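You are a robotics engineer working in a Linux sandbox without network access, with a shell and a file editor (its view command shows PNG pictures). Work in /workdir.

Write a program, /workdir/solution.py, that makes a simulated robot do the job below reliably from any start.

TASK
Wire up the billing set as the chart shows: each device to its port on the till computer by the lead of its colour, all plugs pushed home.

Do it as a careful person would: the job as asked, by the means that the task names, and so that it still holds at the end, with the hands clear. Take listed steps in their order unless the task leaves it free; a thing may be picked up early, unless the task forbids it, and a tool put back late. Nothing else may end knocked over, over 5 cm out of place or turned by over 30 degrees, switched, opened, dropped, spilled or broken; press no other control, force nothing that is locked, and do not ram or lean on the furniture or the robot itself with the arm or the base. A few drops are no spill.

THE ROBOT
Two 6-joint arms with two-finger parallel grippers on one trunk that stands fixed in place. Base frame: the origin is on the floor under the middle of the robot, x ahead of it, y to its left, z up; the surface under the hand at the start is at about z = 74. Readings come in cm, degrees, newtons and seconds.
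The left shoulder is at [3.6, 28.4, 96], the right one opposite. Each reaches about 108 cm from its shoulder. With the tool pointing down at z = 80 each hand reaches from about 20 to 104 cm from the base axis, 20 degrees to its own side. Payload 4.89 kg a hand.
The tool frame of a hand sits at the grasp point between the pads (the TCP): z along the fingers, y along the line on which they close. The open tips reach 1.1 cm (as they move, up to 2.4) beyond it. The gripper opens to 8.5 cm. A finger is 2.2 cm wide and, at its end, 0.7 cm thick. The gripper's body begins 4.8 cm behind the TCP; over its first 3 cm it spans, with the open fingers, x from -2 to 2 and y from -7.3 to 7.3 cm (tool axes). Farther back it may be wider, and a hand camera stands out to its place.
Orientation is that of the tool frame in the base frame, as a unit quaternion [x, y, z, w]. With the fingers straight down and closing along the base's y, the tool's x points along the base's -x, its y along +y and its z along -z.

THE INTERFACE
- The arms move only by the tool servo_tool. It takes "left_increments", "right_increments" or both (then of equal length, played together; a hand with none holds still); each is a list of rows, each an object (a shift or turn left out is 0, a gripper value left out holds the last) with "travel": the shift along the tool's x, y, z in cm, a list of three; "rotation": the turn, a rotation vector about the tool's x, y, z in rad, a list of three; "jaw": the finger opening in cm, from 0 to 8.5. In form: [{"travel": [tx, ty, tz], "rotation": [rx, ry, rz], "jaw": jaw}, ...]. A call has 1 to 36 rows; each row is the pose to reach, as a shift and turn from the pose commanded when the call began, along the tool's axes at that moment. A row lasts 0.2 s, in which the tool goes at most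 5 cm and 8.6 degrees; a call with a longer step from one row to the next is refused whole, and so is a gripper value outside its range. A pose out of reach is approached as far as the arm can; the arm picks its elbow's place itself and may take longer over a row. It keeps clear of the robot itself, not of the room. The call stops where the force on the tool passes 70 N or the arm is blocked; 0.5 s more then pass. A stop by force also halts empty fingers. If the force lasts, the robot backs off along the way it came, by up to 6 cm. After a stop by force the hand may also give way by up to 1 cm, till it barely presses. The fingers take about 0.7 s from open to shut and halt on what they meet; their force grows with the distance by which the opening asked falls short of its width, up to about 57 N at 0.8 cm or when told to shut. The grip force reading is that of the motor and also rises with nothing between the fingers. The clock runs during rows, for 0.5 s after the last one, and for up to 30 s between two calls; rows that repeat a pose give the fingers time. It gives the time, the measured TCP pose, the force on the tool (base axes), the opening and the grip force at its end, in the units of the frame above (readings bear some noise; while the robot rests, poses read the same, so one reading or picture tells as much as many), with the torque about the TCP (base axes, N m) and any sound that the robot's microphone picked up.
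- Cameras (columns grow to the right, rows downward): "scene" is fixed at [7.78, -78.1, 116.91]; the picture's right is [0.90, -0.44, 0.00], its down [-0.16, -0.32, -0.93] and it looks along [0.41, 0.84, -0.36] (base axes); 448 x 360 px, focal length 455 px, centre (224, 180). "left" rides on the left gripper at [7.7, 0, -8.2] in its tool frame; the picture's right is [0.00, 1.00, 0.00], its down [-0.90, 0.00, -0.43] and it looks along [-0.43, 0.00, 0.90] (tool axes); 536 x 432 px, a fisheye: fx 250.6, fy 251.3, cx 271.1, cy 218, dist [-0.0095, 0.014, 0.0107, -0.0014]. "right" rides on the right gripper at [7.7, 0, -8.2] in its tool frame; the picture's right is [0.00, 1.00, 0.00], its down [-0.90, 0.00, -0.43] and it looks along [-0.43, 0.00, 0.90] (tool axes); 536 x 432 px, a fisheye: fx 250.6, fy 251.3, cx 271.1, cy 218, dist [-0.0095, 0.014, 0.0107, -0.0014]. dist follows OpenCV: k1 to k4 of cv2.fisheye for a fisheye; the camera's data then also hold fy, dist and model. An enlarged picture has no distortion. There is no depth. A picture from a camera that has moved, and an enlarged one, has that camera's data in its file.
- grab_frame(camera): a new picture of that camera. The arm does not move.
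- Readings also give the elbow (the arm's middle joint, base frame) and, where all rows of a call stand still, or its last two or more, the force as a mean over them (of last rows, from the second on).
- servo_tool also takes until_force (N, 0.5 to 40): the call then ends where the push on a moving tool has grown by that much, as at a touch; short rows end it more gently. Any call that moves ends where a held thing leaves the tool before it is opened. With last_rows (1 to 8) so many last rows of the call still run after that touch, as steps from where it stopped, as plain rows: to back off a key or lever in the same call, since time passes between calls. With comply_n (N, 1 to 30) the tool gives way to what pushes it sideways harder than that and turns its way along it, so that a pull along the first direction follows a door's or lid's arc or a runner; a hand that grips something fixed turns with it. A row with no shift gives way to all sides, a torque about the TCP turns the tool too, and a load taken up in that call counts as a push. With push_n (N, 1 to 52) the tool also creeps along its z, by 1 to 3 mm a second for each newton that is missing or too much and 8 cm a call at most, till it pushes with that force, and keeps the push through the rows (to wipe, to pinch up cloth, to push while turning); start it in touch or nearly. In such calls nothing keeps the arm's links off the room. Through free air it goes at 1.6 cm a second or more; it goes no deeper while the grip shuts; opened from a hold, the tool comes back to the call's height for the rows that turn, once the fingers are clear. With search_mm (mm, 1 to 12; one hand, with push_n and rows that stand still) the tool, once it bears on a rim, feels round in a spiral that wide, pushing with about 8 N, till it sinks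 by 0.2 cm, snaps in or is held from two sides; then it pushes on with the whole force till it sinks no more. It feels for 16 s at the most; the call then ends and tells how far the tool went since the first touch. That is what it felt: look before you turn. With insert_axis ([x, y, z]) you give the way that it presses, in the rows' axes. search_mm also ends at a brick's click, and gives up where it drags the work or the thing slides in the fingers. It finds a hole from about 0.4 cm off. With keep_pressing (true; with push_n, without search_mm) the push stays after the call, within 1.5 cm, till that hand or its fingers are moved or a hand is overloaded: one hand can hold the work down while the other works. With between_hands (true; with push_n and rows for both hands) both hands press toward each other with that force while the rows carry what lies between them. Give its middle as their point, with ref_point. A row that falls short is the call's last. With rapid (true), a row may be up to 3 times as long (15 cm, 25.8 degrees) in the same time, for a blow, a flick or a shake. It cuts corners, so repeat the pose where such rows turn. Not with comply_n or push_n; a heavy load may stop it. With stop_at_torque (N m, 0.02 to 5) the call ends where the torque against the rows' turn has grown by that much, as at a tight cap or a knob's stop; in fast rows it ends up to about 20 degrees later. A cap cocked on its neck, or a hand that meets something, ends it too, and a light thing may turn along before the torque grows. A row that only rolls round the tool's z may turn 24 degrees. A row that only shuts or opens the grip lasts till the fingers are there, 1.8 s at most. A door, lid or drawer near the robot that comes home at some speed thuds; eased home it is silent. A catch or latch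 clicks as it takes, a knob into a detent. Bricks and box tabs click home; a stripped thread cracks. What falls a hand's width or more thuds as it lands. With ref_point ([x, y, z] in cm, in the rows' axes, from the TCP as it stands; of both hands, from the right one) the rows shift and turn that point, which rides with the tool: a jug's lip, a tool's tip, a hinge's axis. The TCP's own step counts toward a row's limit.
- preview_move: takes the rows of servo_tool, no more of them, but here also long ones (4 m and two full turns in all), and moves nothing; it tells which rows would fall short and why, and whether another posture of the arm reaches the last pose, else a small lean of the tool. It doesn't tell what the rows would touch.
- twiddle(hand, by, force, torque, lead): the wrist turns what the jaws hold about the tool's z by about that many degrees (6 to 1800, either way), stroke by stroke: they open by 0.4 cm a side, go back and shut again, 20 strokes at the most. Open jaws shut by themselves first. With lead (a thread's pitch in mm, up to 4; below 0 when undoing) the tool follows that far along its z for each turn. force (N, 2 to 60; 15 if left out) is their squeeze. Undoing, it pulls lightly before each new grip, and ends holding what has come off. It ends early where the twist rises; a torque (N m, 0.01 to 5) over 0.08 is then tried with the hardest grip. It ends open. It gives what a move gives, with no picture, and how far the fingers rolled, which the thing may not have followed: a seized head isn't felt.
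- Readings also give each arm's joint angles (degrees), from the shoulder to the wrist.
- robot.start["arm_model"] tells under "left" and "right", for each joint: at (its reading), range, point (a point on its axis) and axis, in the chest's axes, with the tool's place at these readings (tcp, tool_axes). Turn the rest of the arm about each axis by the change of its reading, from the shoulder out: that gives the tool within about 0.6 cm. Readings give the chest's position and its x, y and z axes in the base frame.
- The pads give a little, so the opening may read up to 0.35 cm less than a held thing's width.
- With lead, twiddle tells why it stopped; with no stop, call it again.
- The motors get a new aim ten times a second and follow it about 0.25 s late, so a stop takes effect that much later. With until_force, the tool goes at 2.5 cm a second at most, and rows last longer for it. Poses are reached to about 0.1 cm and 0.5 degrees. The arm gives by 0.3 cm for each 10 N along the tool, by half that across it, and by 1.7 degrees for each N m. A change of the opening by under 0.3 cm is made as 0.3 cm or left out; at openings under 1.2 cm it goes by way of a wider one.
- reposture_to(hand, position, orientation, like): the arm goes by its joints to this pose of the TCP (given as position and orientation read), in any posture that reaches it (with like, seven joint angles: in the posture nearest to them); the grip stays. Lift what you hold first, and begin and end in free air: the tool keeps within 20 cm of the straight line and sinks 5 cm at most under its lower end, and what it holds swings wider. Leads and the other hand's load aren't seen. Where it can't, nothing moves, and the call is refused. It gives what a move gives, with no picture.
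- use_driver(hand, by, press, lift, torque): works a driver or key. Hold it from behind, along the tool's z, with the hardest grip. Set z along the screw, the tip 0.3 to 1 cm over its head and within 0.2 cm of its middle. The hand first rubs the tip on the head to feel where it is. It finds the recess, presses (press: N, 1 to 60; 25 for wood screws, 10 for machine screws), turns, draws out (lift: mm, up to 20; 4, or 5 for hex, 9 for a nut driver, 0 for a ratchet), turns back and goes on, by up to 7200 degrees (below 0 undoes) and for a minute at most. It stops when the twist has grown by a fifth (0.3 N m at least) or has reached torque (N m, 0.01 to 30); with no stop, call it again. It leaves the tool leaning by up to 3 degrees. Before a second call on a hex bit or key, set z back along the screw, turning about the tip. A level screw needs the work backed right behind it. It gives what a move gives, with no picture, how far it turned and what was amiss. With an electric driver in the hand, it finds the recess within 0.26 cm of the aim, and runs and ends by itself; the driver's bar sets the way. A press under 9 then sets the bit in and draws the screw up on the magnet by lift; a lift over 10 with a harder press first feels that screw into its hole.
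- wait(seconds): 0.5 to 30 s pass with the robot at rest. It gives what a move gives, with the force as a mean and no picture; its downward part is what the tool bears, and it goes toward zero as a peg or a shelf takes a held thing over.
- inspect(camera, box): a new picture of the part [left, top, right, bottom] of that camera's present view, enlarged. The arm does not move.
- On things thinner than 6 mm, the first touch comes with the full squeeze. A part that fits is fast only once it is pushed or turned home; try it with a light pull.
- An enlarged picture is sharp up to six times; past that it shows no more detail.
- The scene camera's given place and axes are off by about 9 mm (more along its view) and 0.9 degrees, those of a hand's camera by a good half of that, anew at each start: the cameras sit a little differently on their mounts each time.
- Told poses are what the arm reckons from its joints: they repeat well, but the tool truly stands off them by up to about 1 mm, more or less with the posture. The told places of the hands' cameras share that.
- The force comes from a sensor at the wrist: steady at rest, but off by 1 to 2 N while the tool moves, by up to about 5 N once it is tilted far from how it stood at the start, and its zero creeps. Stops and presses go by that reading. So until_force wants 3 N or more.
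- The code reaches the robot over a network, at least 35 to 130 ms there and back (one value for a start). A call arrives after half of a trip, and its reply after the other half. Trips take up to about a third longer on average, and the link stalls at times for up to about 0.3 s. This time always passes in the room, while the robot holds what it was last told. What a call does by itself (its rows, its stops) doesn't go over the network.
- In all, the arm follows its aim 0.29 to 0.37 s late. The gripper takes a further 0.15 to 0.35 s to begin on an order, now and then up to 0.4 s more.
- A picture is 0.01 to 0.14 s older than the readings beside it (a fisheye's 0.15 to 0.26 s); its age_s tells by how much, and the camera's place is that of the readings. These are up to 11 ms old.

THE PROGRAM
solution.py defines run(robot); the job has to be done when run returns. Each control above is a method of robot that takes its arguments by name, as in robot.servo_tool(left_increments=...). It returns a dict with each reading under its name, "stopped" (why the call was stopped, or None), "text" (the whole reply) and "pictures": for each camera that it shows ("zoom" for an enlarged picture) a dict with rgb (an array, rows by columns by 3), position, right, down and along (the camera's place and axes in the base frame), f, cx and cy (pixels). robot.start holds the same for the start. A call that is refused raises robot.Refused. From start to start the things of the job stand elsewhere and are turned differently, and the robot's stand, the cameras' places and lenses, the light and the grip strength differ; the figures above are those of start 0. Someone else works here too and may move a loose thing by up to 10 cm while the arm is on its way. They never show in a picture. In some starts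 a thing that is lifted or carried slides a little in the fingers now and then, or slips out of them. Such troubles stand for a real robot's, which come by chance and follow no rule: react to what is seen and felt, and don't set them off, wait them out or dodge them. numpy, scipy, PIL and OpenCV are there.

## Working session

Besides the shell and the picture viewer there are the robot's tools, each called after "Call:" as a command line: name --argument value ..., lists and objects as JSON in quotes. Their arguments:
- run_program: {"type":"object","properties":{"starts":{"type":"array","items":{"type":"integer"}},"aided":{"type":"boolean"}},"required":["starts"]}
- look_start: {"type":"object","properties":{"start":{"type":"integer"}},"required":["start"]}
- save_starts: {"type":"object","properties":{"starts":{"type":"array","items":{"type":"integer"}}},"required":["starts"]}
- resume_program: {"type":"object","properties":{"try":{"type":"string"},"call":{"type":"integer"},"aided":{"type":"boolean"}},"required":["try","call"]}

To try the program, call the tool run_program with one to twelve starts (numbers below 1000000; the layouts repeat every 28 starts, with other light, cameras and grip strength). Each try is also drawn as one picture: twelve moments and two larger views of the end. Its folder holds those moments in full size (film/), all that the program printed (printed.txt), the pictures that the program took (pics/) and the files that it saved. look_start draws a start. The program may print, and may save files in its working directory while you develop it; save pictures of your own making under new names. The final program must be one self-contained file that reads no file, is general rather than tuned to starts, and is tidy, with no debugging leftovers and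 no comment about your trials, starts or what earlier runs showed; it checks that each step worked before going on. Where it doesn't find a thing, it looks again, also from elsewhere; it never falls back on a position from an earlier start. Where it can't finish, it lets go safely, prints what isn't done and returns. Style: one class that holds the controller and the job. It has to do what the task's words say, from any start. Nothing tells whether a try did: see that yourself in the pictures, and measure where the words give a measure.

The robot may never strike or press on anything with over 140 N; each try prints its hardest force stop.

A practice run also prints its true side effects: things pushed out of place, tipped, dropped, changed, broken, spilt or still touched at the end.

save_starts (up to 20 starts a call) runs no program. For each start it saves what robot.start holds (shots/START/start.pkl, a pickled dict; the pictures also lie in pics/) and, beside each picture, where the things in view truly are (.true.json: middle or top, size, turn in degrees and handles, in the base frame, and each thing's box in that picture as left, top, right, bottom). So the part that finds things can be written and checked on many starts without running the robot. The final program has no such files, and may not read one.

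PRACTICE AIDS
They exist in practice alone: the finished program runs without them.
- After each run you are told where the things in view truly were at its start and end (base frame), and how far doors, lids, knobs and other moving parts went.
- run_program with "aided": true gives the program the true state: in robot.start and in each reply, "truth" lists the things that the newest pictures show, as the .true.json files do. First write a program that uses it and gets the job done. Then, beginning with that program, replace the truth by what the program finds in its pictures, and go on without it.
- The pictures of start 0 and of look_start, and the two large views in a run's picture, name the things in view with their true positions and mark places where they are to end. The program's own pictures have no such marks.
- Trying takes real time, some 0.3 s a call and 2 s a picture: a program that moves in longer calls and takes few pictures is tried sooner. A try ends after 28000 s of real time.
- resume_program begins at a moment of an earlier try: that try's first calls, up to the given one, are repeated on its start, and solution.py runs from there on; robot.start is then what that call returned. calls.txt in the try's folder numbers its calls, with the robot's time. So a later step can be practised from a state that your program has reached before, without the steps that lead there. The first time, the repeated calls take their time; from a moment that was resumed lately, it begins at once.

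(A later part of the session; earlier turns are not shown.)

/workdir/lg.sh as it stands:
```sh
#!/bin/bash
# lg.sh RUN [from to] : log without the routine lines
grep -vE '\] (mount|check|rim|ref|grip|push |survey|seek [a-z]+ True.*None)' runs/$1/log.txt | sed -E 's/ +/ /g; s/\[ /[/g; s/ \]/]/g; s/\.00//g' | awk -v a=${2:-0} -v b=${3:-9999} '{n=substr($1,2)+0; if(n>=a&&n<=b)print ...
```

Call:
run_program --starts '[0]' --aided true

```text
start 0: the program ran to its end; ended at 497 s after 365 calls; force stops 0; side effects: none; picture: runs/037_start0/film.png
truly, at the start (base frame, cm): blue lead middle [42.8, 2.9, 74.3]; blue plug middle [37.6, 24.1, 74.5], turned 5.0 degrees; blue plug middle [48.9, -18.2, 74.5], turned -166.0 degrees; red lead middle [26.8, -5.5, 74.3]; red plug middle [27.2, 16.6, 74.5], turned -1.0 degrees; red plug middle [26.6, -27.6, 74.5], turned 179.0 degrees; green lead middle [39.9, -1.7, 74.4]; green plug middle [45.4, 19.6, 74.6], turned -15.0 degrees; green plug middle [39.6, -23.1, 74.6], turned -164.0 degrees; yellow lead middle [31.8, -3.5, 74.3]; yellow plug middle [31.6, 18.8, 74.7], turned 1.0 degrees; yellow plug middle [32.0, -25.8, 74.7], turned -179.0 degrees; white lead middle [37.0, -7.2, 74.3]; white plug middle [37.2, 14.9, 74.6], turned -1.0 degrees; white plug middle [36.8, -29.3, 74.6], turned 179.0 degrees; bar code reader middle [59.2, 15.8, 80.7], turned -90.0 degrees
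truly, at the end (base frame, cm): blue lead middle [43.0, 11.0, 75.3]; blue plug middle [48.4, 28.3, 76.2], turned -82.0 degrees; blue plug middle [50.0, 4.2, 76.1], turned -90.0 degrees; red lead middle [40.2, 13.4, 75.1]; red plug middle [53.0, 15.8, 76.2], turned -91.0 degrees; red plug middle [50.1, 8.2, 76.1], turned -90.0 degrees; green lead middle [40.4, -10.9, 74.8]; green plug middle [50.1, -3.8, 76.2], turned -90.0 degrees; green plug middle [53.1, -15.0, 76.2], turned -87.0 degrees; yellow lead middle [39.3, -16.4, 75.1]; yellow plug middle [50.3, -7.8, 76.2], turned -90.0 degrees; yellow plug middle [51.3, -23.4, 76.2], turned -90.0 degrees; white lead middle [42.6, -14.1, 75.2]; white plug middle [50.1, 0.2, 76.2], turned -90.0 degrees; white plug middle [50.6, -31.1, 76.2], turned -91.0 degrees; slotted upright middle [53.5, 40.8, 86.2], turned -90.0 degrees
```

```bash
cd /workdir && W=190 ./lg.sh 037_start0 | head -40
```

```text
[26 29s] order gbwyr {b:g}
[26 29s] plan green 0.22 (left right)
[34 38s] grasp green () {left:(2 76.73) right:(2 77.04)}
[36 38s] lift green () 0
[55 64s] FAKE green till (-1 7 -4)
[58 71s] RIM green till 0.81 blue [1.25 1.2]
[61 77s] seek till True 4.18 [51.43 0.23 0.15] 0.02 [50.37 7.15 -3.9]
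[85 106s] order bwyr {b:g w:g g:b}
[85 106s] plan blue 0.01 (left right)
[95 115s] lift blue (green) 0
[98 125s] RETAKE blue right
[98 125s] LAY DOWN blue right [0.59 -0. -2.17 0.] [29.38 -16.24 -92.81] 7.32
[106 140s] look for blue right ([29.5 -17.48 -99.]) [29.38 -16.24 -92.81]
[106 140s] haul blue left 0 None None [29.5 -17.48 -99.]
[113 149s] lift blue () 0
[115 152s] FAKE blue device (2 -7 0)
[118 159s] RIM blue device 0.19 white [-0.79 1.37]
[121 165s] seek blue True 0.98 [51.39 26.81 1.05] 0.03 [53.41 19.8 0.37]
[156 212s] seek blue True 0.95 [51.21 28.32 -2.71] 0.02 [51.93 28.62 1.05]
[160 216s] order wyr {w:bg g:y}
[160 216s] plan white 2.81 (left right)
[170 225s] lift white (blue green) 1.80
[173 231s] FORCE present ([4.6 5.5 -4.] [-0.5 1.2 -0.2])
[174 235s] FORCE sight ([3.8 5.1 -3.7] [0. 0.9 -0.5])
[192 255s] FAKE white till (2.50 -2 0)
[195 262s] RIM white till 0.24 white [-1. 0.76]
[198 268s] seek till True 4.51 [51.49 0.21 0.22] 0.02 [53.79 -1.89 0.15]
[216 291s] seek blue True 0.93 [50.62 25.33 13.6] 0.02 [51.21 28.32 -2.71]
[221 303s] take seated blue device 0 1.67
[229 313s] order yr {b:w w:b g:bw}
[229 313s] plan yellow 0 (left right)
[239 323s] lift yellow () 0
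[241 326s] FAKE yellow device (1.50 -5 6)
[244 334s] RIM yellow device 0.20 white [0.58 -0.16]
[247 340s] seek yellow True 0.93 [52.43 -23.46 0.08] 0.02 [53.94 -28.46 6.19]
[284 390s] seek blue True 0.94 [49.99 27.56 8.03] 0.02 [50.03 27.76 13.6]
[289 402s] take seated blue device 0 1.67
[297 412s] order r {b:w w:by g:bwy}
[297 412s] plan red 0 (left right)
[307 421s] lift red () 0
```

```bash
cd /workdir && cat fin.py && python3 fin.py && python3 lint.py; wc -l final.py; grep -nE 'self\.note\(|# dev|trace\b|traceback|pickle|open\(|truth|start [0-9]' final.py; awk 'length>110' final.py | wc -l; sed -n 112,430p final.py
```

```text
import glob,re
out=[]
for f in sorted(glob.glob('src/[a-y]_*.py')):
    for l in open(f):
        if l.rstrip().endswith('# dev') or re.match(r'\s*self\.note\(',l): continue
        out.append(l)
s=''.join(out).rstrip('\n')+'\n\n\ndef run(robot):\n    Wiring(robot).run()\n'
s=re.sub(r'\n{3,}(    )',r'\n\n\1',s)
s=re.sub(r'\n{4,}','\n\n\n',s)
open('final.py','w').write(s)
compile(s,'final.py','exec')
L=s.split('\n'); print(len(L),'lines;',{w:sum(len(l)>w for l in L) for w in (100,110,120)})
1759 lines; {100: 103, 110: 0, 120: 0}
unused top {'run'}
unused methods {'__init__'}
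unknown attrs set()
1758 final.py
0

def project(view, points):
    local = (points - view["eye"]) @ view["axes"].T
    return view["centre"] + view["f"] * local[..., :2] / np.maximum(local[..., 2:], 1e-3)


def sample(image, pixels):
    """The image's values at a grid of pixel positions; NaN outside of it."""
    grid = pixels.reshape(-1, pixels.shape[-2], 2).astype(np.float32)
    values = cv2.remap(image, grid, None, cv2.INTER_LINEAR, borderValue=(np.nan,) * 4)
    return values.reshape(pixels.shape[:-1] + image.shape[2:])


def tint(rgb, colour):
    """How strongly each pixel shows this colour."""
    red, green, blue = np.moveaxis(rgb, -1, 0)
    if colour == "white":
        return rgb.min(axis=-1)
    return {"red": red - (green + blue) / 2, "blue": blue - (red + green) / 2,
            "green": green - (red + blue) / 2, "yellow": (red + green) / 2 - blue}[colour]


def chroma(rgb):
    """Colour without brightness: the logarithms of red and blue over green."""
    level = np.log(rgb + 8)
    return level[..., [0, 2]] - level[..., [1]]


def label_maps(view, place, reach):
    """Try a label at each point of a grid round a place.

    Gives the points, how much brighter a label there is than its surround, and its chroma.
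    """
    step = 0.1
    ahead, left = np.meshgrid(np.arange(-reach[0], reach[0], 0.2),
                              np.arange(-reach[1], reach[1], step), indexing="ij")
    points = located(place, LABEL_Z, np.stack([ahead, left, 0 * left], axis=-1))

    def band(*heights):
        return np.mean([sample(view["rgb"], project(view, points + UP * z)) for z in heights], 0)

    def patch(image, width, offset=0.0):
        count = int(width / step) | 1
        mean = cv2.filter2D(image, -1, np.full((1, count), 1 / count))
        return np.roll(mean, round(offset / step), axis=1)

    upper, lower = band(0.15, 0.33), band(-0.15, -0.33)
    middle = (upper + lower) / 2
    inside = np.array([patch(middle, 1, offset) for offset in (-1.1, 0, 1.1)]
                      + [patch(upper, 3), patch(lower, 3)])
    around = np.array([patch(band(0.8), 3), patch(band(-0.8, -0.95), 3),
                       patch(middle, 0.3, 2), patch(middle, 0.3, -2)])
    contrast = np.log((inside.max(-1).min(0) + 15) / (around.max(-1).max(0) + 15))
    contrast[:, :22] = contrast[:, -22:] = np.nan
    return points, contrast, chroma(inside.mean(0))


def find_labels(view, place, reach, row, shades, turns=(0, -8, 8, -18, 18)):
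    """The best score and place of a row {colour: offset} of labels near a place."""
    best = (-np.inf, place)
    for turn in turns:
        yaw = place[2] + turn
        points, contrast, shade = label_maps(view, (*place[:2], yaw), np.add(reach, (0, 2.2)))
        total = 0
        for colour, offset in row.items():
            miss = np.linalg.norm(shade - shades[colour], axis=-1)
            score = np.tanh(2 * contrast) * np.exp(-(miss / (0.2 + 0.4 * np.hypot(*shades[colour]))) ** 2)
            score = np.fmax(score, 0)
            give = np.ones((2 * round(abs(offset) / 3) + 1, 2 * round(abs(offset)) + 1), np.uint8)
            score = 0.8 * cv2.dilate(score, give) + 0.2 * score
            total = total + np.roll(score, -round(offset / 0.1), axis=1)
        index = np.unravel_index(total.argmax(), total.shape)
        if total[index] > best[0]:
            best = (total[index], np.array([*points[index][:2], yaw]))
    return best


def find_edges(view, image, segments, span):
    """Look for the outline of a bright thing across the given segments (n, 2, 3).

    The segments run anticlockwise as the camera sees them. Gives for each a pixel on the
    outermost strong edge, the outward normal there, and the edge's steepness.
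    """
    ends = project(view, segments)
    along = ends[:, 1] - ends[:, 0]
    normal = along[:, ::-1] * (-1, 1) / np.linalg.norm(along, axis=1, keepdims=True)
    line = ends[:, :1] + np.linspace(0, 1, 16)[:, None] * along[:, None]
    offsets = np.linspace(span, -span, 61)
    profile = sample(image, line[:, :, None] + offsets[:, None] * normal[:, None, None]).mean(1)
    slope = np.nan_to_num(np.gradient(profile, axis=1)) / (span / 30)
    found = np.zeros(len(slope))
    for k, rise in enumerate(slope):
        first = peak = np.argmax(rise >= 0.6 * rise.max())
        while peak + 1 < len(rise) and rise[peak + 1] >= 0.6 * rise.max():
            peak += 1
        found[k] = np.average(offsets[first:peak + 1],
                              weights=np.maximum(rise[first:peak + 1] - 0.6 * rise.max(), 1e-6))
    return ends.mean(1) + found[:, None] * normal, normal, slope.max(1)


def edge_misses(view, segments, edges):
    """How far, in pixels, each segment lies from the edge that was found for it."""
    return ((project(view, segments.mean(1)) - edges[0]) * edges[1]).sum(1)


def label_outline(place):
    """Eight segments on a label's edge."""
    w, h = np.divide(LABEL_SIZE, 2)
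    stops = np.linspace(0.2 - w, w - 0.2, 4)
    half = [((0, a, h), (0, b, h)) for a, b in zip(stops, stops[1:])]
    half = np.array(half + [((0, w, h - 0.15), (0, w, 0.15 - h))])
    return located(place, LABEL_Z, np.concatenate([half, -half]))


def label_edges(view, place, colour, slack):
    """The edges of a label that is expected within slack of a place."""
    span = slack * view["f"] / np.linalg.norm(located(place, LABEL_Z, [0, 0, 0]) - view["eye"])
    return find_edges(view, tint(view["rgb"], colour), label_outline(place), span)


def fit_labels(view, place, row):
    """Refine the place of a row of labels by their edges; gives it and the misfit in cm."""
    scale = np.linalg.norm(located(place, LABEL_Z, [0, 0, 0]) - view["eye"]) / view["f"]

    def misses(trial):
        return np.concatenate([edge_misses(view, label_outline(beside(trial, row[colour])), found)
                               for colour, found in edges.items()]) * scale

    for slack in (0.35, 0.22):
        edges = {colour: label_edges(view, beside(place, offset), colour, slack)
                 for colour, offset in row.items()}
        fit = least_squares(misses, place, loss="soft_l1", f_scale=0.03)
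        place = fit.x
    return place, np.median(abs(fit.fun))


def label_shade(view, place):
    """The mean chroma of the middle of the label at a place."""
    left, up = np.meshgrid(np.linspace(-0.9, 0.9, 31), (-0.33, -0.15, 0.15, 0.33))
    points = located(place, LABEL_Z, np.stack([0 * left, left, up], axis=-1))
    return chroma(sample(view["rgb"], project(view, points)).mean((0, 1)))


def fit_mount(views, places):
    """Fit a camera's mount and the till's place to views of the till's labels.

    Each view may also be a little off by itself. Gives the mount, the place and the misfit in cm.
    """
    sightings = [{} for _ in views]
    for (view, place, edges), colour in itertools.product(zip(views, places, sightings), COLOURS):
        score, label = find_labels(view, beside(place, PORTS[colour]), (2.5, 1.5), {colour: 0},
                                   LABEL_CHROMA, turns=(0,))
        if score > 0.15:
            edges[colour] = label_edges(view, fit_labels(view, label, {colour: 0})[0], colour, 0.25)

    def misses(trial):
        errors, own = [], trial[9:].reshape(-1, 6)
        for view, edges, extra in zip(views, sightings, own):
            view = remounted(view, trial[:6] + extra)
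            scale = np.linalg.norm(located(trial[6:9], LABEL_Z, [0, 0, 0]) - view["eye"]) / view["f"]
            errors += [edge_misses(view, label_outline(beside(trial[6:9], PORTS[colour])), found) * scale
                       for colour, found in edges.items()]
        return np.concatenate(errors + [trial[:6] * np.repeat((0.01, 1.0), 3),
                                        (own * np.repeat((0.4, 12), 3)).ravel()])

    start = np.r_[np.zeros(6), np.mean(places, axis=0), np.zeros(6 * len(views))]
    fit = least_squares(misses, start, loss="soft_l1", f_scale=0.03, x_scale="jac")
    return fit.x[:6], fit.x[6:9], np.median(abs(fit.fun)) + abs(fit.x[9:]).max() / 10


def table_grid(low, high):
    """Points at the height of a lying plug, a cell apart, between two corners."""
    x, y = np.meshgrid(np.arange(low[0], high[0], CELL), np.arange(low[1], high[1], CELL), indexing="ij")
    return np.stack([x, y, np.full_like(x, LYING_Z)], axis=-1)


def bare_table(top):
    """What a picture of the table from above would show without the leads and devices."""
    bright, shade = top.sum(-1), chroma(top)
    usual = np.median(shade[bright >= np.median(bright)], axis=0)
    plain = (np.linalg.norm(shade - usual, axis=-1) < 0.25) & (bright > 0.25 * np.median(bright))
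    plain = cv2.erode(plain.astype(np.float32), np.ones((3, 3), np.uint8))[..., None]
    spread = cv2.GaussianBlur(np.dstack([top * plain, plain]), (0, 0), 1 / CELL) + 1e-4
    filled = np.where(plain, top, spread[..., :3] / spread[..., 3:])
    return cv2.medianBlur(filled.astype(np.uint8), 45).astype(np.float32), spread[..., 3] > 0.03


def lead_masks(view, grid):
    """For each colour, how strongly a lead of that colour shows at each grid point (1 is sure)."""
    soft = cv2.GaussianBlur(view["rgb"], (0, 0), view["f"] / 700)
    top = np.nan_to_num(sample(soft, project(view, grid)))
    seen = top.any(-1)
    top[~seen] = np.median(top[seen], axis=0) if seen.any() else 0
    ground, near_table = bare_table(top)
    red, green, blue = np.moveaxis(np.log((top + 8) / (ground + 8)), -1, 0)
    signs = {"red": [(red - green - 0.15) / 0.35, (red - blue - 0.1) / 0.35],
             "green": [(green - red - 0.12) / 0.3, (green - blue + 0.1) / 0.2],
             "blue": [(blue - red - 0.3) / 0.45, (blue - green - 0.15) / 0.3],
             "yellow": [(red - blue - 0.3) / 0.35, (green - blue - 0.25) / 0.35, (red - green + 0.2) / 0.08],
             "white": [(blue - 0.08) / 0.17, (blue - red - 0.03) / 0.09, (red + 0.12) / 0.12]}
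    return {colour: np.maximum(np.min(tests, axis=0), 0) * (seen & near_table)
            for colour, tests in signs.items()}


def on_grid(mask, grid, points):
    """A mask's values at points of the table; 0 off the grid."""
    return np.nan_to_num(sample(mask, ((points[..., :2] - grid[0, 0, :2]) / CELL)[..., ::-1]))


def patch_points(ahead, left):
    return np.array(list(itertools.product(ahead, left, [0.0])))


def plug_scores(mask, grid, places, colour, eye):
    """How well a plug with its cable behind it fits the mask at each of the places."""
    width, thickness, _ = PLUG[colour]
    ahead, left = (np.stack([np.cos(yaw), np.sin(yaw)], axis=-1)
                   for yaw in (np.radians(places[:, 2]), np.radians(places[:, 2] + 90)))
    slant = (places[:, :2] - eye[:2]) / (eye[2] - LYING_Z) * (thickness - 0.3)
    ahead = ahead * (BODY + abs((slant * ahead).sum(1, keepdims=True))) / 2
    left = left * (width + abs((slant * left).sum(1, keepdims=True))) / 2

    def cover(along, across):
        local = patch_points(along, across)
        points = places[:, None, :2] + local[:, :1] * ahead[:, None] + local[:, 1:2] * left[:, None]
        return on_grid(mask, grid, points).reshape(len(places), len(along), len(across))

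    body = cover(np.linspace(-0.88, 0.88, 7), np.linspace(-0.78, 0.78, 4)).mean((1, 2))
    flanks = cover(np.linspace(-0.8, 0.8, 4), (-1.3, 1.3)).mean((1, 2))
    ends = cover((-1.18, 1.18), (-0.8, 0.8)).mean((1, 2))
    cable = cover((-1.4, -1.8, -2.2), (-0.25, 0, 0.25)).max(2).mean(1)
    beyond = cover((1.6, 2.0), (-0.2, 0, 0.2)).mean((1, 2))
    return body - 0.5 * flanks - 0.4 * ends + 0.3 * (cable - beyond)


def find_plugs(mask, grid, colour, eyes):
    """The places of the plugs that a colour's mask shows, the best first."""
    mask = cv2.GaussianBlur(np.minimum(mask, 1), (0, 0), 0.8)
    bulk = cv2.GaussianBlur(mask, (0, 0), 0.55 / CELL)
    peaks = grid[(bulk > 0.42) & (bulk == cv2.dilate(bulk, np.ones((15, 15), np.uint8)))]
    found = []
    for peak in peaks[:25]:
        eye = min(eyes, key=lambda eye: np.linalg.norm(eye - peak))
        place = np.array([*peak[:2], 0.0])
        for shift, turns in ((0.9, np.arange(0, 360, 12)), (0.3, np.arange(-9, 10, 3)),
                             (0.1, np.arange(-3, 4))):
            shifts = np.linspace(-shift, shift, 7)
            places = place + np.array(list(itertools.product(shifts, shifts, turns)))
            scores = plug_scores(mask, grid, places, colour, eye)
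            place = places[scores.argmax()]
        found.append((scores.max(), np.array([*place[:2], wrap(place[2])])))
    plugs = []
    for score, place in sorted(found, key=lambda plug: -plug[0]):
        if score > 0.7 and all(np.linalg.norm(place[:2] - other[:2]) > 1.6 for other in plugs):
            plugs.append(place)
    return plugs


def trace_cable(masks, grid, colour, start, end=None):
    """The course of a lead between two points: along its colour, else under other leads.

    Without an end, the lead is followed as far as it shows.
    """
    any_lead = np.minimum(np.max(list(masks.values()), axis=0), 1)
    own = np.minimum(masks[colour], 2)[::2, ::2]
    cost = 1 / (0.02 + own + 0.15 * any_lead[::2, ::2])
    points = grid[::2, ::2].reshape(-1, 3)
    index = np.arange(cost.size).reshape(cost.shape)
    pairs = [(index[1:], index[:-1], 1), (index[:, 1:], index[:, :-1], 1),
             (index[1:, 1:], index[:-1, :-1], 1.41), (index[1:, :-1], index[:-1, 1:], 1.41)]
    a, b, length = (np.concatenate(part) for part in
                    zip(*[(a.ravel(), b.ravel(), np.full(a.size, length)) for a, b, length in pairs]))
    graph = coo_matrix((length * (cost.flat[a] + cost.flat[b]), (a, b)), shape=(cost.size,) * 2)

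    def nearest(point):
        return np.linalg.norm(points[:, :2] - point[:2], axis=1).argmin()

    effort, before = dijkstra(graph, directed=False, indices=nearest(start), return_predecessors=True)
    course = [(effort * (effort < 700) * (own.ravel() > 1)).argmax() if end is None else nearest(end)]
    while before[course[-1]] >= 0:
        course.append(before[course[-1]])
    return points[course[::-1]]


def bearing(vector):
    return np.degrees(np.arctan2(vector[1], vector[0]))


def guess_plug(masks, grid, colour, start):
    """The likely place of a plug that doesn't show: at the far end of its cable; else None."""
    course = trace_cable(masks, grid, colour, start)
    if len(course) < 40 or on_grid(masks[colour], grid, course).mean() < 0.6:
        return None
    return np.array([*course[-7, :2], bearing(course[-7] - course[-25])])


def covered_by(masks, grid, colour, course):
    """The other leads that lie on this one's course."""
    own = on_grid(masks[colour], grid, course)
    hidden = np.maximum(1 - own / (0.6 * np.median(own) + 1e-3), 0) * 2 * CELL
    others = [other for other in masks if other != colour]
    shown = np.array([on_grid(masks[other], grid, course) for other in others])
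    return [other for k, other in enumerate(others)
            if hidden[(shown.argmax(0) == k) & (shown[k] > 0.6)].sum() > 0.2]


def align_front(mask, grid, place, colour, eye):
    """A plug's place, set lengthwise by its upper front edge as an eye behind it sees that."""
    width, thickness, _ = PLUG[colour]
    ahead = np.arange(0.3, 2.2, 0.05)
    rays = located(place, TABLE_Z + thickness, patch_points(ahead, np.linspace(-0.35, 0.35, 5) * width)) - eye
    shown = on_grid(mask, grid, eye + rays * (LYING_Z - eye[2]) / rays[:, 2:]).reshape(len(ahead), -1)
    profile = np.minimum(shown / max(np.median(shown[:8]), 0.5), 1).mean(1)
    drop = profile[:-4] - profile[4:]
    return place + (ahead[drop.argmax() + 3] - BODY / 2) * heading(place[2])


def grasp_pose(place, height, tilt=TILT):
    """The tool's pose that takes what lies at a place, with the fingertips at this height."""
```

```bash
cd /workdir && cp final.py solution.py && md5sum solution.py && cp -r src src_v10
```

```text
81bd2fe9d65c6d20fa8cbd6e9e0f921f  solution.py
```

Call:
run_program --starts '[160,161,162,163,164,165,166,167,168,169,170,171]'

```text
start 160: the program ran to its end; ended at 540 s after 382 calls; force stops 0; side effects: none; picture: runs/038_start160/film.png
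truly, at the start (base frame, cm): blue lead middle [41.1, 4.7, 74.3]; blue plug middle [41.1, 26.8, 74.5], turned 0.0 degrees; blue plug middle [41.0, -17.4, 74.5], turned 180.0 degrees; red lead middle [26.7, -2.9, 74.3]; red plug middle [23.2, 18.8, 74.5], turned 20.0 degrees; red plug middle [26.6, -24.8, 74.5], turned 177.0 degrees; green lead middle [46.5, -5.7, 74.3]; green plug middle [48.0, 16.3, 74.6], turned -4.0 degrees; green plug middle [45.2, -27.8, 74.6], turned 176.0 degrees; yellow lead middle [30.3, 6.6, 74.3]; yellow plug middle [29.2, 28.8, 74.7], turned 2.0 degrees; yellow plug middle [30.9, -15.7, 74.7], turned -178.0 degrees; white lead middle [36.1, -3.5, 74.3]; white plug middle [34.6, 18.6, 74.6], turned 4.0 degrees; white plug middle [37.5, -25.6, 74.6], turned -176.0 degrees; price display middle [59.2, -14.9, 83.0], turned -90.0 degrees
truly, at the end (base frame, cm): blue lead middle [39.1, 15.5, 74.9]; blue plug middle [48.0, 28.4, 76.2], turned -92.0 degrees; blue plug middle [50.1, 4.2, 76.2], turned -89.0 degrees; red lead middle [40.3, 13.9, 75.2]; red plug middle [53.1, 15.8, 76.2], turned -90.0 degrees; red plug middle [49.9, 8.2, 76.2], turned -90.0 degrees; green lead middle [40.5, -10.2, 74.8]; green plug middle [50.1, -3.8, 76.2], turned -91.0 degrees; green plug middle [53.1, -14.9, 76.2], turned -88.0 degrees; yellow lead middle [39.3, -16.5, 75.1]; yellow plug middle [50.3, -7.8, 76.2], turned -90.0 degrees; yellow plug middle [51.3, -23.4, 76.2], turned -90.0 degrees; white lead middle [42.0, -16.0, 75.2]; white plug middle [50.0, 0.2, 76.2], turned -89.0 degrees; white plug middle [50.5, -31.4, 76.2], turned -88.0 degrees; slotted upright middle [53.5, 40.8, 86.2], turned -90.0 degrees

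start 161: the program ran to its end; ended at 419 s after 312 calls; force stops 0; side effects: none; picture: runs/038_start161/film.png
truly, at the start (base frame, cm): blue lead middle [49.2, 9.6, 74.3]; blue plug middle [48.5, 31.7, 74.5], turned 2.0 degrees; blue plug middle [48.9, -12.5, 74.5], turned 177.0 degrees; red lead middle [35.2, 8.1, 74.3]; red plug middle [35.9, 30.2, 74.5], turned -2.0 degrees; red plug middle [34.6, -13.9, 74.5], turned 178.0 degrees; green lead middle [52.7, 2.7, 74.3]; green plug middle [54.1, 24.7, 74.6], turned -5.0 degrees; green plug middle [50.5, -19.3, 74.6], turned 165.0 degrees; yellow lead middle [41.2, 12.6, 74.3]; yellow plug middle [41.2, 34.9, 74.7], turned 0.0 degrees; yellow plug middle [41.3, -9.7, 74.7], turned -180.0 degrees; white lead middle [43.0, 1.1, 74.3]; white plug middle [43.4, 23.3, 74.6], turned -1.0 degrees; white plug middle [42.5, -21.0, 74.6], turned 179.0 degrees; price display middle [69.2, -9.9, 83.0], turned -90.0 degrees
truly, at the end (base frame, cm): blue lead middle [50.3, 20.0, 74.9]; blue plug middle [59.7, 33.7, 76.2], turned -91.0 degrees; blue plug middle [60.1, 9.1, 76.2], turned -90.0 degrees; red lead middle [49.5, 18.5, 75.1]; red plug middle [61.6, 21.3, 76.2], turned -90.0 degrees; red plug middle [60.1, 13.2, 76.2], turned -90.0 degrees; green lead middle [52.4, -0.4, 75.0]; green plug middle [60.1, 1.1, 76.2], turned -91.0 degrees; green plug middle [63.1, -9.9, 76.2], turned -91.0 degrees; yellow lead middle [49.3, -11.5, 75.0]; yellow plug middle [60.3, -2.9, 76.2], turned -90.0 degrees; yellow plug middle [61.3, -18.4, 76.2], turned -90.0 degrees; white lead middle [52.0, -10.8, 75.1]; white plug middle [60.1, 5.1, 76.2], turned -89.0 degrees; white plug middle [60.6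, -26.4, 76.2], turned -91.0 degrees; price fence middle [38.0, 50.3, 76.1], turned -90.0 degrees

start 162: the program ran to its end; ended at 419 s after 326 calls; force stops 0; side effects: none; picture: runs/038_start162/film.png
truly, at the start (base frame, cm): blue lead middle [52.7, 0.1, 74.3]; blue plug middle [49.4, 22.0, 74.5], turned 9.0 degrees; blue plug middle [56.0, -21.7, 74.5], turned -171.0 degrees; red lead middle [36.9, -12.7, 74.3]; red plug middle [35.0, 9.4, 74.5], turned 5.0 degrees; red plug middle [38.9, -34.7, 74.5], turned -175.0 degrees; green lead middle [52.1, -11.6, 74.3]; green plug middle [52.5, 10.5, 74.6], turned 0.0 degrees; green plug middle [51.9, -33.7, 74.6], turned 179.0 degrees; yellow lead middle [41.4, 2.0, 74.3]; yellow plug middle [39.7, 24.2, 74.7], turned 4.0 degrees; yellow plug middle [43.1, -20.2, 74.7], turned -176.0 degrees; white lead middle [45.4, -8.3, 74.3]; white plug middle [43.5, 13.7, 74.6], turned 5.0 degrees; white plug middle [47.2, -30.4, 74.6], turned -175.0 degrees; slotted upright middle [63.5, 35.8, 86.2], turned -90.0 degrees
truly, at the end (base frame, cm): blue lead middle [52.8, 7.1, 74.9]; blue plug middle [59.3, 23.2, 76.2], turned -94.0 degrees; blue plug middle [60.1, -0.7, 76.2], turned -90.0 degrees; red lead middle [50.4, 8.9, 75.0]; red plug middle [63.1, 10.8, 76.2], turned -91.0 degrees; red plug middle [60.1, 3.3, 76.2], turned -90.0 degrees; green lead middle [53.7, -13.0, 74.9]; green plug middle [60.1, -8.8, 76.2], turned -88.0 degrees; green plug middle [63.1, -19.9, 76.2], turned -89.0 degrees; yellow lead middle [49.4, -21.5, 75.0]; yellow plug middle [60.3, -12.8, 76.2], turned -90.0 degrees; yellow plug middle [61.3, -28.4, 76.2], turned -90.0 degrees; white lead middle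 [53.5, -18.6, 75.1]; white plug middle [60.1, -4.7, 76.2], turned -90.0 degrees; white plug middle [60.6, -36.3, 76.2], turned -92.0 degrees; price fence middle [38.0, 40.3, 76.1], turned -90.0 degrees

start 163: the program ran to its end; ended at 566 s after 405 calls; force stops 0; side effects: none; picture: runs/038_start163/film.png
truly, at the start (base frame, cm): blue lead middle [45.5, 8.2, 74.3]; blue plug middle [44.2, 30.3, 74.5], turned 3.0 degrees; blue plug middle [46.9, -13.9, 74.5], turned -177.0 degrees; red lead middle [29.8, -3.7, 74.3]; red plug middle [27.8, 18.4, 74.5], turned 5.0 degrees; red plug middle [31.9, -25.6, 74.5], turned -175.0 degrees; green lead middle [44.1, -5.4, 74.3]; green plug middle [47.4, 16.4, 74.6], turned -15.0 degrees; green plug middle [43.3, -27.5, 74.6], turned 180.0 degrees; yellow lead middle [35.2, 4.4, 74.3]; yellow plug middle [37.6, 26.6, 74.7], turned -6.0 degrees; yellow plug middle [32.8, -17.7, 74.7], turned 174.0 degrees; white lead middle [37.4, -5.8, 74.3]; white plug middle [37.8, 16.4, 74.6], turned -3.0 degrees; white plug middle [37.9, -27.9, 74.6], turned -178.0 degrees; receipt printer middle [56.4, 27.3, 79.3], turned -94.0 degrees
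truly, at the end (base frame, cm): blue lead middle [43.0, 11.9, 75.0]; blue plug middle [48.8, 28.4, 76.2], turned -92.0 degrees; blue plug middle [50.1, 4.3, 76.2], turned -90.0 degrees; red lead middle [40.3, 13.8, 75.0]; red plug middle [53.1, 15.8, 76.2], turned -90.0 degrees; red plug middle [50.1, 8.3, 76.2], turned -90.0 degrees; green lead middle [40.4, -10.8, 75.0]; green plug middle [50.1, -3.7, 76.2], turned -91.0 degrees; green plug middle [53.1, -14.9, 76.2], turned -89.0 degrees; yellow lead middle [39.3, -16.4, 75.1]; yellow plug middle [50.3, -7.8, 76.2], turned -90.0 degrees; yellow plug middle [51.3, -23.4, 76.2], turned -90.0 degrees; white lead middle [43.1, -14.6, 74.7]; white plug middle [50.1, 0.2, 76.2], turned -90.0 degrees; white plug middle [50.5, -31.8, 76.2], turned -93.0 degrees; slotted upright middle [53.5, 40.8, 86.2], turned -90.0 degrees

start 164: the program ran to its end; ended at 565 s after 396 calls; force stops 0; side effects: none; picture: runs/038_start164/film.png
truly, at the start (base frame, cm): blue lead middle [47.4, 17.1, 74.3]; blue plug middle [44.2, 39.0, 74.5], turned 8.0 degrees; blue plug middle [50.6, -4.8, 74.5], turned -172.0 degrees; red lead middle [32.8, 5.3, 74.3]; red plug middle [36.5, 26.9, 74.6], turned -20.0 degrees; red plug middle [31.8, -16.8, 74.5], turned 178.0 degrees; green lead middle [51.7, 9.9, 74.3]; green plug middle [50.3, 31.9, 74.6], turned 4.0 degrees; green plug middle [53.1, -12.2, 74.6], turned -176.0 degrees; yellow lead middle [34.3, 14.4, 74.3]; yellow plug middle [31.7, 36.5, 74.7], turned 4.0 degrees; yellow plug middle [37.0, -7.7, 74.7], turned -173.0 degrees; white lead middle [39.8, 7.6, 74.3]; white plug middle [39.5, 29.8, 74.6], turned 1.0 degrees; white plug middle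 [40.1, -14.5, 74.6], turned -179.0 degrees; slotted upright middle [58.5, 50.8, 86.2], turned -90.0 degrees
truly, at the end (base frame, cm): blue lead middle [48.0, 22.7, 74.9]; blue plug middle [54.8, 38.3, 76.2], turned -90.0 degrees; blue plug middle [55.1, 14.5, 76.2], turned -88.0 degrees; red lead middle [46.9, 18.2, 75.3]; red plug middle [58.1, 25.8, 76.2], turned -90.0 degrees; red plug middle [55.1, 18.6, 76.2], turned -89.0 degrees; green lead middle [46.0, 2.6, 74.8]; green plug middle [55.1, 6.7, 76.2], turned -92.0 degrees; green plug middle [58.1, -4.9, 76.2], turned -90.0 degrees; yellow lead middle [47.2, -0.1, 75.7]; yellow plug middle [55.2, 2.7, 76.2], turned -92.0 degrees; yellow plug middle [56.3, -13.4, 76.2], turned -92.0 degrees; white lead middle [48.3, -4.0, 75.3]; white plug middle [55.1, 10.6, 76.2], turned -92.0 degrees; white plug middle [55.6, -21.3, 76.2], turned -92.0 degrees; back panel middle [46.7, 55.3, 79.4], turned -90.0 degrees

start 165: the program ran to its end; ended at 458 s after 340 calls; force stops 0; side effects: none; picture: runs/038_start165/film.png
truly, at the start (base frame, cm): blue lead middle [38.7, -2.8, 74.3]; blue plug middle [38.9, 19.3, 74.5], turned 0.0 degrees; blue plug middle [38.5, -24.9, 74.5], turned 180.0 degrees; red lead middle [29.1, -7.3, 74.3]; red plug middle [27.1, 14.7, 74.5], turned 5.0 degrees; red plug middle [31.2, -29.3, 74.5], turned -175.0 degrees; green lead middle [44.2, -5.9, 74.3]; green plug middle [45.4, 16.1, 74.6], turned -3.0 degrees; green plug middle [43.1, -28.0, 74.6], turned 177.0 degrees; yellow lead middle [30.5, 1.2, 74.3]; yellow plug middle [28.5, 23.4, 74.7], turned 5.0 degrees; yellow plug middle [32.5, -21.0, 74.7], turned -175.0 degrees; white lead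 middle [35.4, -5.5, 74.3]; white plug middle [35.4, 16.6, 74.6], turned 0.0 degrees; white plug middle [35.4, -27.6, 74.6], turned 180.0 degrees; price display middle [59.2, -14.9, 83.0], turned -90.0 degrees
truly, at the end (base frame, cm): blue lead middle [42.1, 11.1, 75.6]; blue plug middle [45.2, 28.3, 76.2], turned -86.0 degrees; blue plug middle [50.1, 4.3, 76.2], turned -89.0 degrees; red lead middle [40.2, 13.3, 75.2]; red plug middle [53.1, 15.8, 76.2], turned -90.0 degrees; red plug middle [50.0, 8.3, 76.2], turned -90.0 degrees; green lead middle [40.4, -10.6, 74.9]; green plug middle [50.1, -3.7, 76.2], turned -90.0 degrees; green plug middle [53.1, -14.9, 76.2], turned -90.0 degrees; yellow lead middle [39.4, -16.1, 74.9]; yellow plug middle [50.3, -7.7, 76.2], turned -90.0 degrees; yellow plug middle [51.3, -23.4, 76.2], turned -89.0 degrees; white lead middle [40.8, -14.9, 75.3]; white plug middle [50.1, 0.3, 76.2], turned -90.0 degrees; white plug middle [47.6, -31.5, 76.2], turned -93.0 degrees; slotted upright middle [53.5, 40.8, 86.2], turned -90.0 degrees

start 166: the program ran to its end; ended at 446 s after 328 calls; force stops 0; side effects: none; picture: runs/038_start166/film.png
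truly, at the start (base frame, cm): blue lead middle [43.9, 4.7, 74.3]; blue plug middle [45.8, 26.6, 74.5], turned -13.0 degrees; blue plug middle [42.6, -17.4, 74.5], turned 176.0 degrees; red lead middle [31.1, -7.0, 74.3]; red plug middle [32.6, 15.0, 74.5], turned -4.0 degrees; red plug middle [29.7, -29.1, 74.5], turned 176.0 degrees; green lead middle [45.2, -1.9, 74.3]; green plug middle [46.7, 20.2, 74.6], turned -5.0 degrees; green plug middle [43.9, -23.9, 74.6], turned 177.0 degrees; yellow lead middle [36.9, 5.5, 74.3]; yellow plug middle [40.0, 27.6, 74.7], turned -8.0 degrees; yellow plug middle [33.8, -16.6, 74.7], turned 172.0 degrees; white lead middle [39.5, -4.1, 74.3]; white plug middle [41.0, 18.0, 74.6], turned -4.0 degrees; white plug middle [38.0, -26.1, 74.6], turned 176.0 degrees; price display middle [64.2, -14.9, 83.0], turned -90.0 degrees
truly, at the end (base frame, cm): blue lead middle [45.1, 15.2, 74.9]; blue plug middle [54.8, 28.4, 76.2], turned -91.0 degrees; blue plug middle [55.0, 4.0, 76.2], turned -87.0 degrees; red lead middle [45.3, 13.8, 75.2]; red plug middle [58.0, 16.0, 76.2], turned -89.0 degrees; red plug middle [55.1, 8.1, 76.2], turned -90.0 degrees; green lead middle [47.6, -5.3, 75.0]; green plug middle [55.1, -3.9, 76.2], turned -91.0 degrees; green plug middle [58.0, -14.9, 76.2], turned -90.0 degrees; yellow lead middle [44.3, -16.7, 75.0]; yellow plug middle [55.2, -7.9, 76.2], turned -91.0 degrees; yellow plug middle [56.3, -23.4, 76.2], turned -89.0 degrees; white lead middle [47.1, -16.1, 75.2]; white plug middle [55.0, 0.1, 76.2], turned -89.0 degrees; white plug middle [55.6, -31.4, 76.2], turned -91.0 degrees; back panel middle [46.7, 45.3, 79.4], turned -90.0 degrees

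start 167: the program ran to its end; ended at 480 s after 345 calls; force stops 0; side effects: none; picture: runs/038_start167/film.png
truly, at the start (base frame, cm): blue lead middle [45.2, 9.8, 74.3]; blue plug middle [47.5, 31.8, 74.5], turned -6.0 degrees; blue plug middle [43.0, -12.2, 74.5], turned 174.0 degrees; red lead middle [36.2, 7.8, 74.4]; red plug middle [39.8, 29.6, 74.5], turned -6.0 degrees; red plug middle [31.7, -13.7, 74.5], turned 169.0 degrees; green lead middle [50.8, 6.0, 74.3]; green plug middle [51.3, 28.1, 74.6], turned -1.0 degrees; green plug middle [50.5, -16.1, 74.6], turned 179.0 degrees; yellow lead middle [35.9, -0.7, 74.3]; yellow plug middle [36.4, 21.6, 74.7], turned -5.0 degrees; yellow plug middle [35.5, -22.9, 74.7], turned 179.0 degrees; white lead middle [41.0, -3.0, 74.3]; white plug middle [40.3, 19.1, 74.6], turned 2.0 degrees; white plug middle [41.7, -25.1, 74.6], turned -178.0 degrees; slotted upright middle [58.5, 45.8, 86.2], turned -90.0 degrees
truly, at the end (base frame, cm): blue lead middle [45.3, 20.1, 74.8]; blue plug middle [54.7, 33.3, 76.2], turned -90.0 degrees; blue plug middle [55.1, 9.2, 76.2], turned -89.0 degrees; red lead middle [45.2, 18.2, 75.0]; red plug middle [58.1, 20.8, 76.2], turned -90.0 degrees; red plug middle [55.1, 13.2, 76.2], turned -89.0 degrees; green lead middle [47.5, -0.2, 74.8]; green plug middle [55.1, 1.2, 76.2], turned -91.0 degrees; green plug middle [58.1, -9.9, 76.2], turned -90.0 degrees; yellow lead middle [44.3, -11.5, 75.0]; yellow plug middle [55.3, -2.8, 76.1], turned -90.0 degrees; yellow plug middle [56.3, -18.5, 76.2], turned -90.0 degrees; white lead middle [46.9, -10.8, 74.9]; white plug middle [55.0, 5.2, 76.1], turned -89.0 degrees; white plug middle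 [55.5, -26.4, 76.2], turned -91.0 degrees; back panel middle [46.7, 50.3, 79.4], turned -90.0 degrees

start 168: the program ran to its end; ended at 447 s after 332 calls; force stops 0; side effects: none; picture: runs/038_start168/film.png
truly, at the start (base frame, cm): blue lead middle [42.8, 2.9, 74.3]; blue plug middle [37.6, 24.2, 74.5], turned 5.0 degrees; blue plug middle [48.9, -18.2, 74.5], turned -166.0 degrees; red lead middle [26.8, -5.5, 74.3]; red plug middle [27.2, 16.7, 74.5], turned -1.0 degrees; red plug middle [26.6, -27.5, 74.5], turned 179.0 degrees; green lead middle [40.0, -1.6, 74.4]; green plug middle [45.4, 19.7, 74.6], turned -15.0 degrees; green plug middle [39.6, -23.0, 74.6], turned -164.0 degrees; yellow lead middle [31.8, -3.5, 74.3]; yellow plug middle [31.6, 18.8, 74.7], turned 1.0 degrees; yellow plug middle [32.1, -25.8, 74.7], turned -179.0 degrees; white lead middle [37.0, -7.2, 74.3]; white plug middle [37.2, 14.9, 74.6], turned -1.0 degrees; white plug middle [36.8, -29.3, 74.6], turned 179.0 degrees; price display middle [59.2, -14.9, 83.0], turned -90.0 degrees
truly, at the end (base frame, cm): blue lead middle [43.4, 11.1, 75.6]; blue plug middle [49.2, 28.3, 76.2], turned -84.0 degrees; blue plug middle [50.0, 4.1, 76.1], turned -86.0 degrees; red lead middle [40.2, 13.5, 75.2]; red plug middle [53.1, 15.9, 76.2], turned -91.0 degrees; red plug middle [50.1, 8.2, 76.2], turned -90.0 degrees; green lead middle [40.4, -10.9, 74.9]; green plug middle [50.1, -3.8, 76.2], turned -90.0 degrees; green plug middle [53.1, -15.0, 76.2], turned -88.0 degrees; yellow lead middle [39.3, -16.3, 75.1]; yellow plug middle [50.3, -7.8, 76.2], turned -90.0 degrees; yellow plug middle [51.3, -23.4, 76.2], turned -90.0 degrees; white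 lead middle [42.1, -14.9, 75.2]; white plug middle [50.0, 0.2, 76.2], turned -90.0 degrees; white plug middle [50.6, -31.0, 76.2], turned -91.0 degrees; slotted upright middle [53.5, 40.8, 86.2], turned -90.0 degrees

start 169: the program ran to its end; ended at 430 s after 318 calls; force stops 0; side effects: none; picture: runs/038_start169/film.png
truly, at the start (base frame, cm): blue lead middle [40.9, 0.7, 74.3]; blue plug middle [40.6, 22.8, 74.5], turned 1.0 degrees; blue plug middle [41.3, -21.4, 74.5], turned -179.0 degrees; red lead middle [27.7, -7.7, 74.3]; red plug middle [26.7, 14.4, 74.5], turned 3.0 degrees; red plug middle [28.9, -29.8, 74.5], turned -177.0 degrees; green lead middle [46.3, -7.5, 74.3]; green plug middle [49.1, 14.4, 74.6], turned -7.0 degrees; green plug middle [43.7, -29.5, 74.6], turned 173.0 degrees; yellow lead middle [29.1, 8.3, 74.3]; yellow plug middle [27.8, 30.6, 74.7], turned 3.0 degrees; yellow plug middle [30.3, -13.9, 74.7], turned -177.0 degrees; white lead middle [35.5, 1.3, 74.3]; white plug middle [34.8, 23.4, 74.6], turned 2.0 degrees; white plug middle [36.1, -20.8, 74.6], turned -178.0 degrees; price display middle [59.2, -14.9, 83.0], turned -90.0 degrees
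truly, at the end (base frame, cm): blue lead middle [39.6, 16.7, 74.9]; blue plug middle [49.5, 28.5, 76.2], turned -94.0 degrees; blue plug middle [50.0, 4.3, 76.2], turned -91.0 degrees; red lead middle [40.3, 13.9, 75.1]; red plug middle [53.1, 15.8, 76.2], turned -91.0 degrees; red plug middle [50.0, 8.3, 76.2], turned -90.0 degrees; green lead middle [40.3, -10.2, 74.8]; green plug middle [50.1, -3.7, 76.2], turned -91.0 degrees; green plug middle [53.1, -14.9, 76.2], turned -89.0 degrees; yellow lead middle [39.3, -16.3, 75.1]; yellow plug middle [50.3, -7.7, 76.2], turned -90.0 degrees; yellow plug middle [51.2, -23.4, 76.2], turned -89.0 degrees; white lead middle [42.0, -15.7, 75.2]; white plug middle [50.0, 0.3, 76.2], turned -89.0 degrees; white plug middle [50.6, -31.4, 76.2], turned -91.0 degrees; slotted upright middle [53.5, 40.8, 86.2], turned -90.0 degrees

start 170: the program ran to its end; ended at 520 s after 364 calls; force stops 0; side effects: none; picture: runs/038_start170/film.png
truly, at the start (base frame, cm): blue lead middle [50.8, 13.8, 74.3]; blue plug middle [48.1, 35.7, 74.5], turned 7.0 degrees; blue plug middle [53.5, -8.1, 74.5], turned -173.0 degrees; red lead middle [31.9, -0.9, 74.3]; red plug middle [30.8, 21.2, 74.5], turned 3.0 degrees; red plug middle [33.2, -22.9, 74.5], turned -177.0 degrees; green lead middle [50.8, 3.7, 74.3]; green plug middle [47.9, 25.6, 74.6], turned 8.0 degrees; green plug middle [54.0, -18.2, 74.6], turned -171.0 degrees; yellow lead middle [36.4, 11.6, 74.3]; yellow plug middle [37.0, 33.9, 74.7], turned -2.0 degrees; yellow plug middle [35.8, -10.7, 74.7], turned 178.0 degrees; white lead middle [42.5, -2.6, 74.3]; white plug middle [38.6, 19.2, 74.6], turned 10.0 degrees; white plug middle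 [46.4, -24.3, 74.6], turned -170.0 degrees; price display middle [64.2, -9.9, 83.0], turned -90.0 degrees
truly, at the end (base frame, cm): blue lead middle [45.5, 19.4, 74.9]; blue plug middle [54.8, 33.3, 76.2], turned -91.0 degrees; blue plug middle [55.1, 9.2, 76.2], turned -89.0 degrees; red lead middle [45.3, 18.7, 75.0]; red plug middle [58.1, 20.8, 76.1], turned -91.0 degrees; red plug middle [55.1, 13.2, 76.1], turned -90.0 degrees; green lead middle [47.2, -0.4, 75.0]; green plug middle [55.1, 1.2, 76.2], turned -91.0 degrees; green plug middle [58.1, -9.9, 76.2], turned -91.0 degrees; yellow lead middle [44.4, -11.5, 75.0]; yellow plug middle [55.3, -2.8, 76.2], turned -90.0 degrees; yellow plug middle [56.3, -18.4, 76.2], turned -89.0 degrees; white lead middle [47.1, -10.9, 75.1]; white plug middle [55.1, 5.2, 76.2], turned -89.0 degrees; white plug middle [55.6, -26.4, 76.2], turned -90.0 degrees; back panel middle [46.7, 50.3, 79.4], turned -90.0 degrees

start 171: the program ran to its end; ended at 468 s after 326 calls; force stops 0; side effects: none; picture: runs/038_start171/film.png
truly, at the start (base frame, cm): blue lead middle [43.1, 2.3, 74.3]; blue plug middle [38.2, 23.6, 74.5], turned 9.0 degrees; blue plug middle [47.9, -19.0, 74.5], turned -177.0 degrees; red lead middle [26.6, -13.8, 74.3]; red plug middle [26.5, 8.3, 74.5], turned 0.0 degrees; red plug middle [26.9, -35.9, 74.5], turned -180.0 degrees; green lead middle [43.4, -8.4, 74.4]; green plug middle [43.5, 13.6, 74.6], turned 6.0 degrees; green plug middle [44.8, -30.3, 74.6], turned -172.0 degrees; yellow lead middle [30.9, 0.6, 74.3]; yellow plug middle [31.7, 22.9, 74.7], turned -2.0 degrees; yellow plug middle [30.1, -21.6, 74.7], turned 178.0 degrees; white lead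 middle [37.1, -9.2, 74.3]; white plug middle [36.2, 12.9, 74.6], turned 2.0 degrees; white plug middle [37.9, -31.3, 74.6], turned -178.0 degrees; receipt printer middle [55.1, 21.5, 79.3], turned -93.0 degrees
truly, at the end (base frame, cm): blue lead middle [39.0, 12.0, 74.9]; blue plug middle [47.9, 23.4, 76.2], turned -95.0 degrees; blue plug middle [50.1, -0.7, 76.1], turned -92.0 degrees; red lead middle [40.3, 8.7, 75.1]; red plug middle [53.0, 10.8, 76.2], turned -91.0 degrees; red plug middle [50.1, 3.2, 76.2], turned -90.0 degrees; green lead middle [40.3, -15.4, 74.7]; green plug middle [50.1, -8.8, 76.2], turned -90.0 degrees; green plug middle [53.0, -20.0, 76.2], turned -87.0 degrees; yellow lead middle [39.3, -21.5, 75.1]; yellow plug middle [50.3, -12.8, 76.2], turned -90.0 degrees; yellow plug middle [51.3, -28.4, 76.2], turned -89.0 degrees; white lead middle [42.3, -21.2, 75.2]; white plug middle [50.1, -4.8, 76.2], turned -89.0 degrees; white plug middle [50.5, -37.2, 76.2], turned -89.0 degrees; slotted upright middle [53.5, 35.8, 86.2], turned -90.0 degrees
```

```bash
cd /workdir; md5sum solution.py; cat runs/038_*/printed.txt | sort | uniq -c | head; ls runs/038_start165 runs/038_start165/film | head -30
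```

```text
81bd2fe9d65c6d20fa8cbd6e9e0f921f  solution.py
runs/038_start165:
calls.txt
film
film.png
pics
printed.txt
solution.py

runs/038_start165/film:
00_0s.png
01_27s.png
02_49s.png
03_72s.png
04_96s.png
05_121s.png
06_163s.png
07_205s.png
08_254s.png
09_313s.png
10_388s.png
11_458s.png
```

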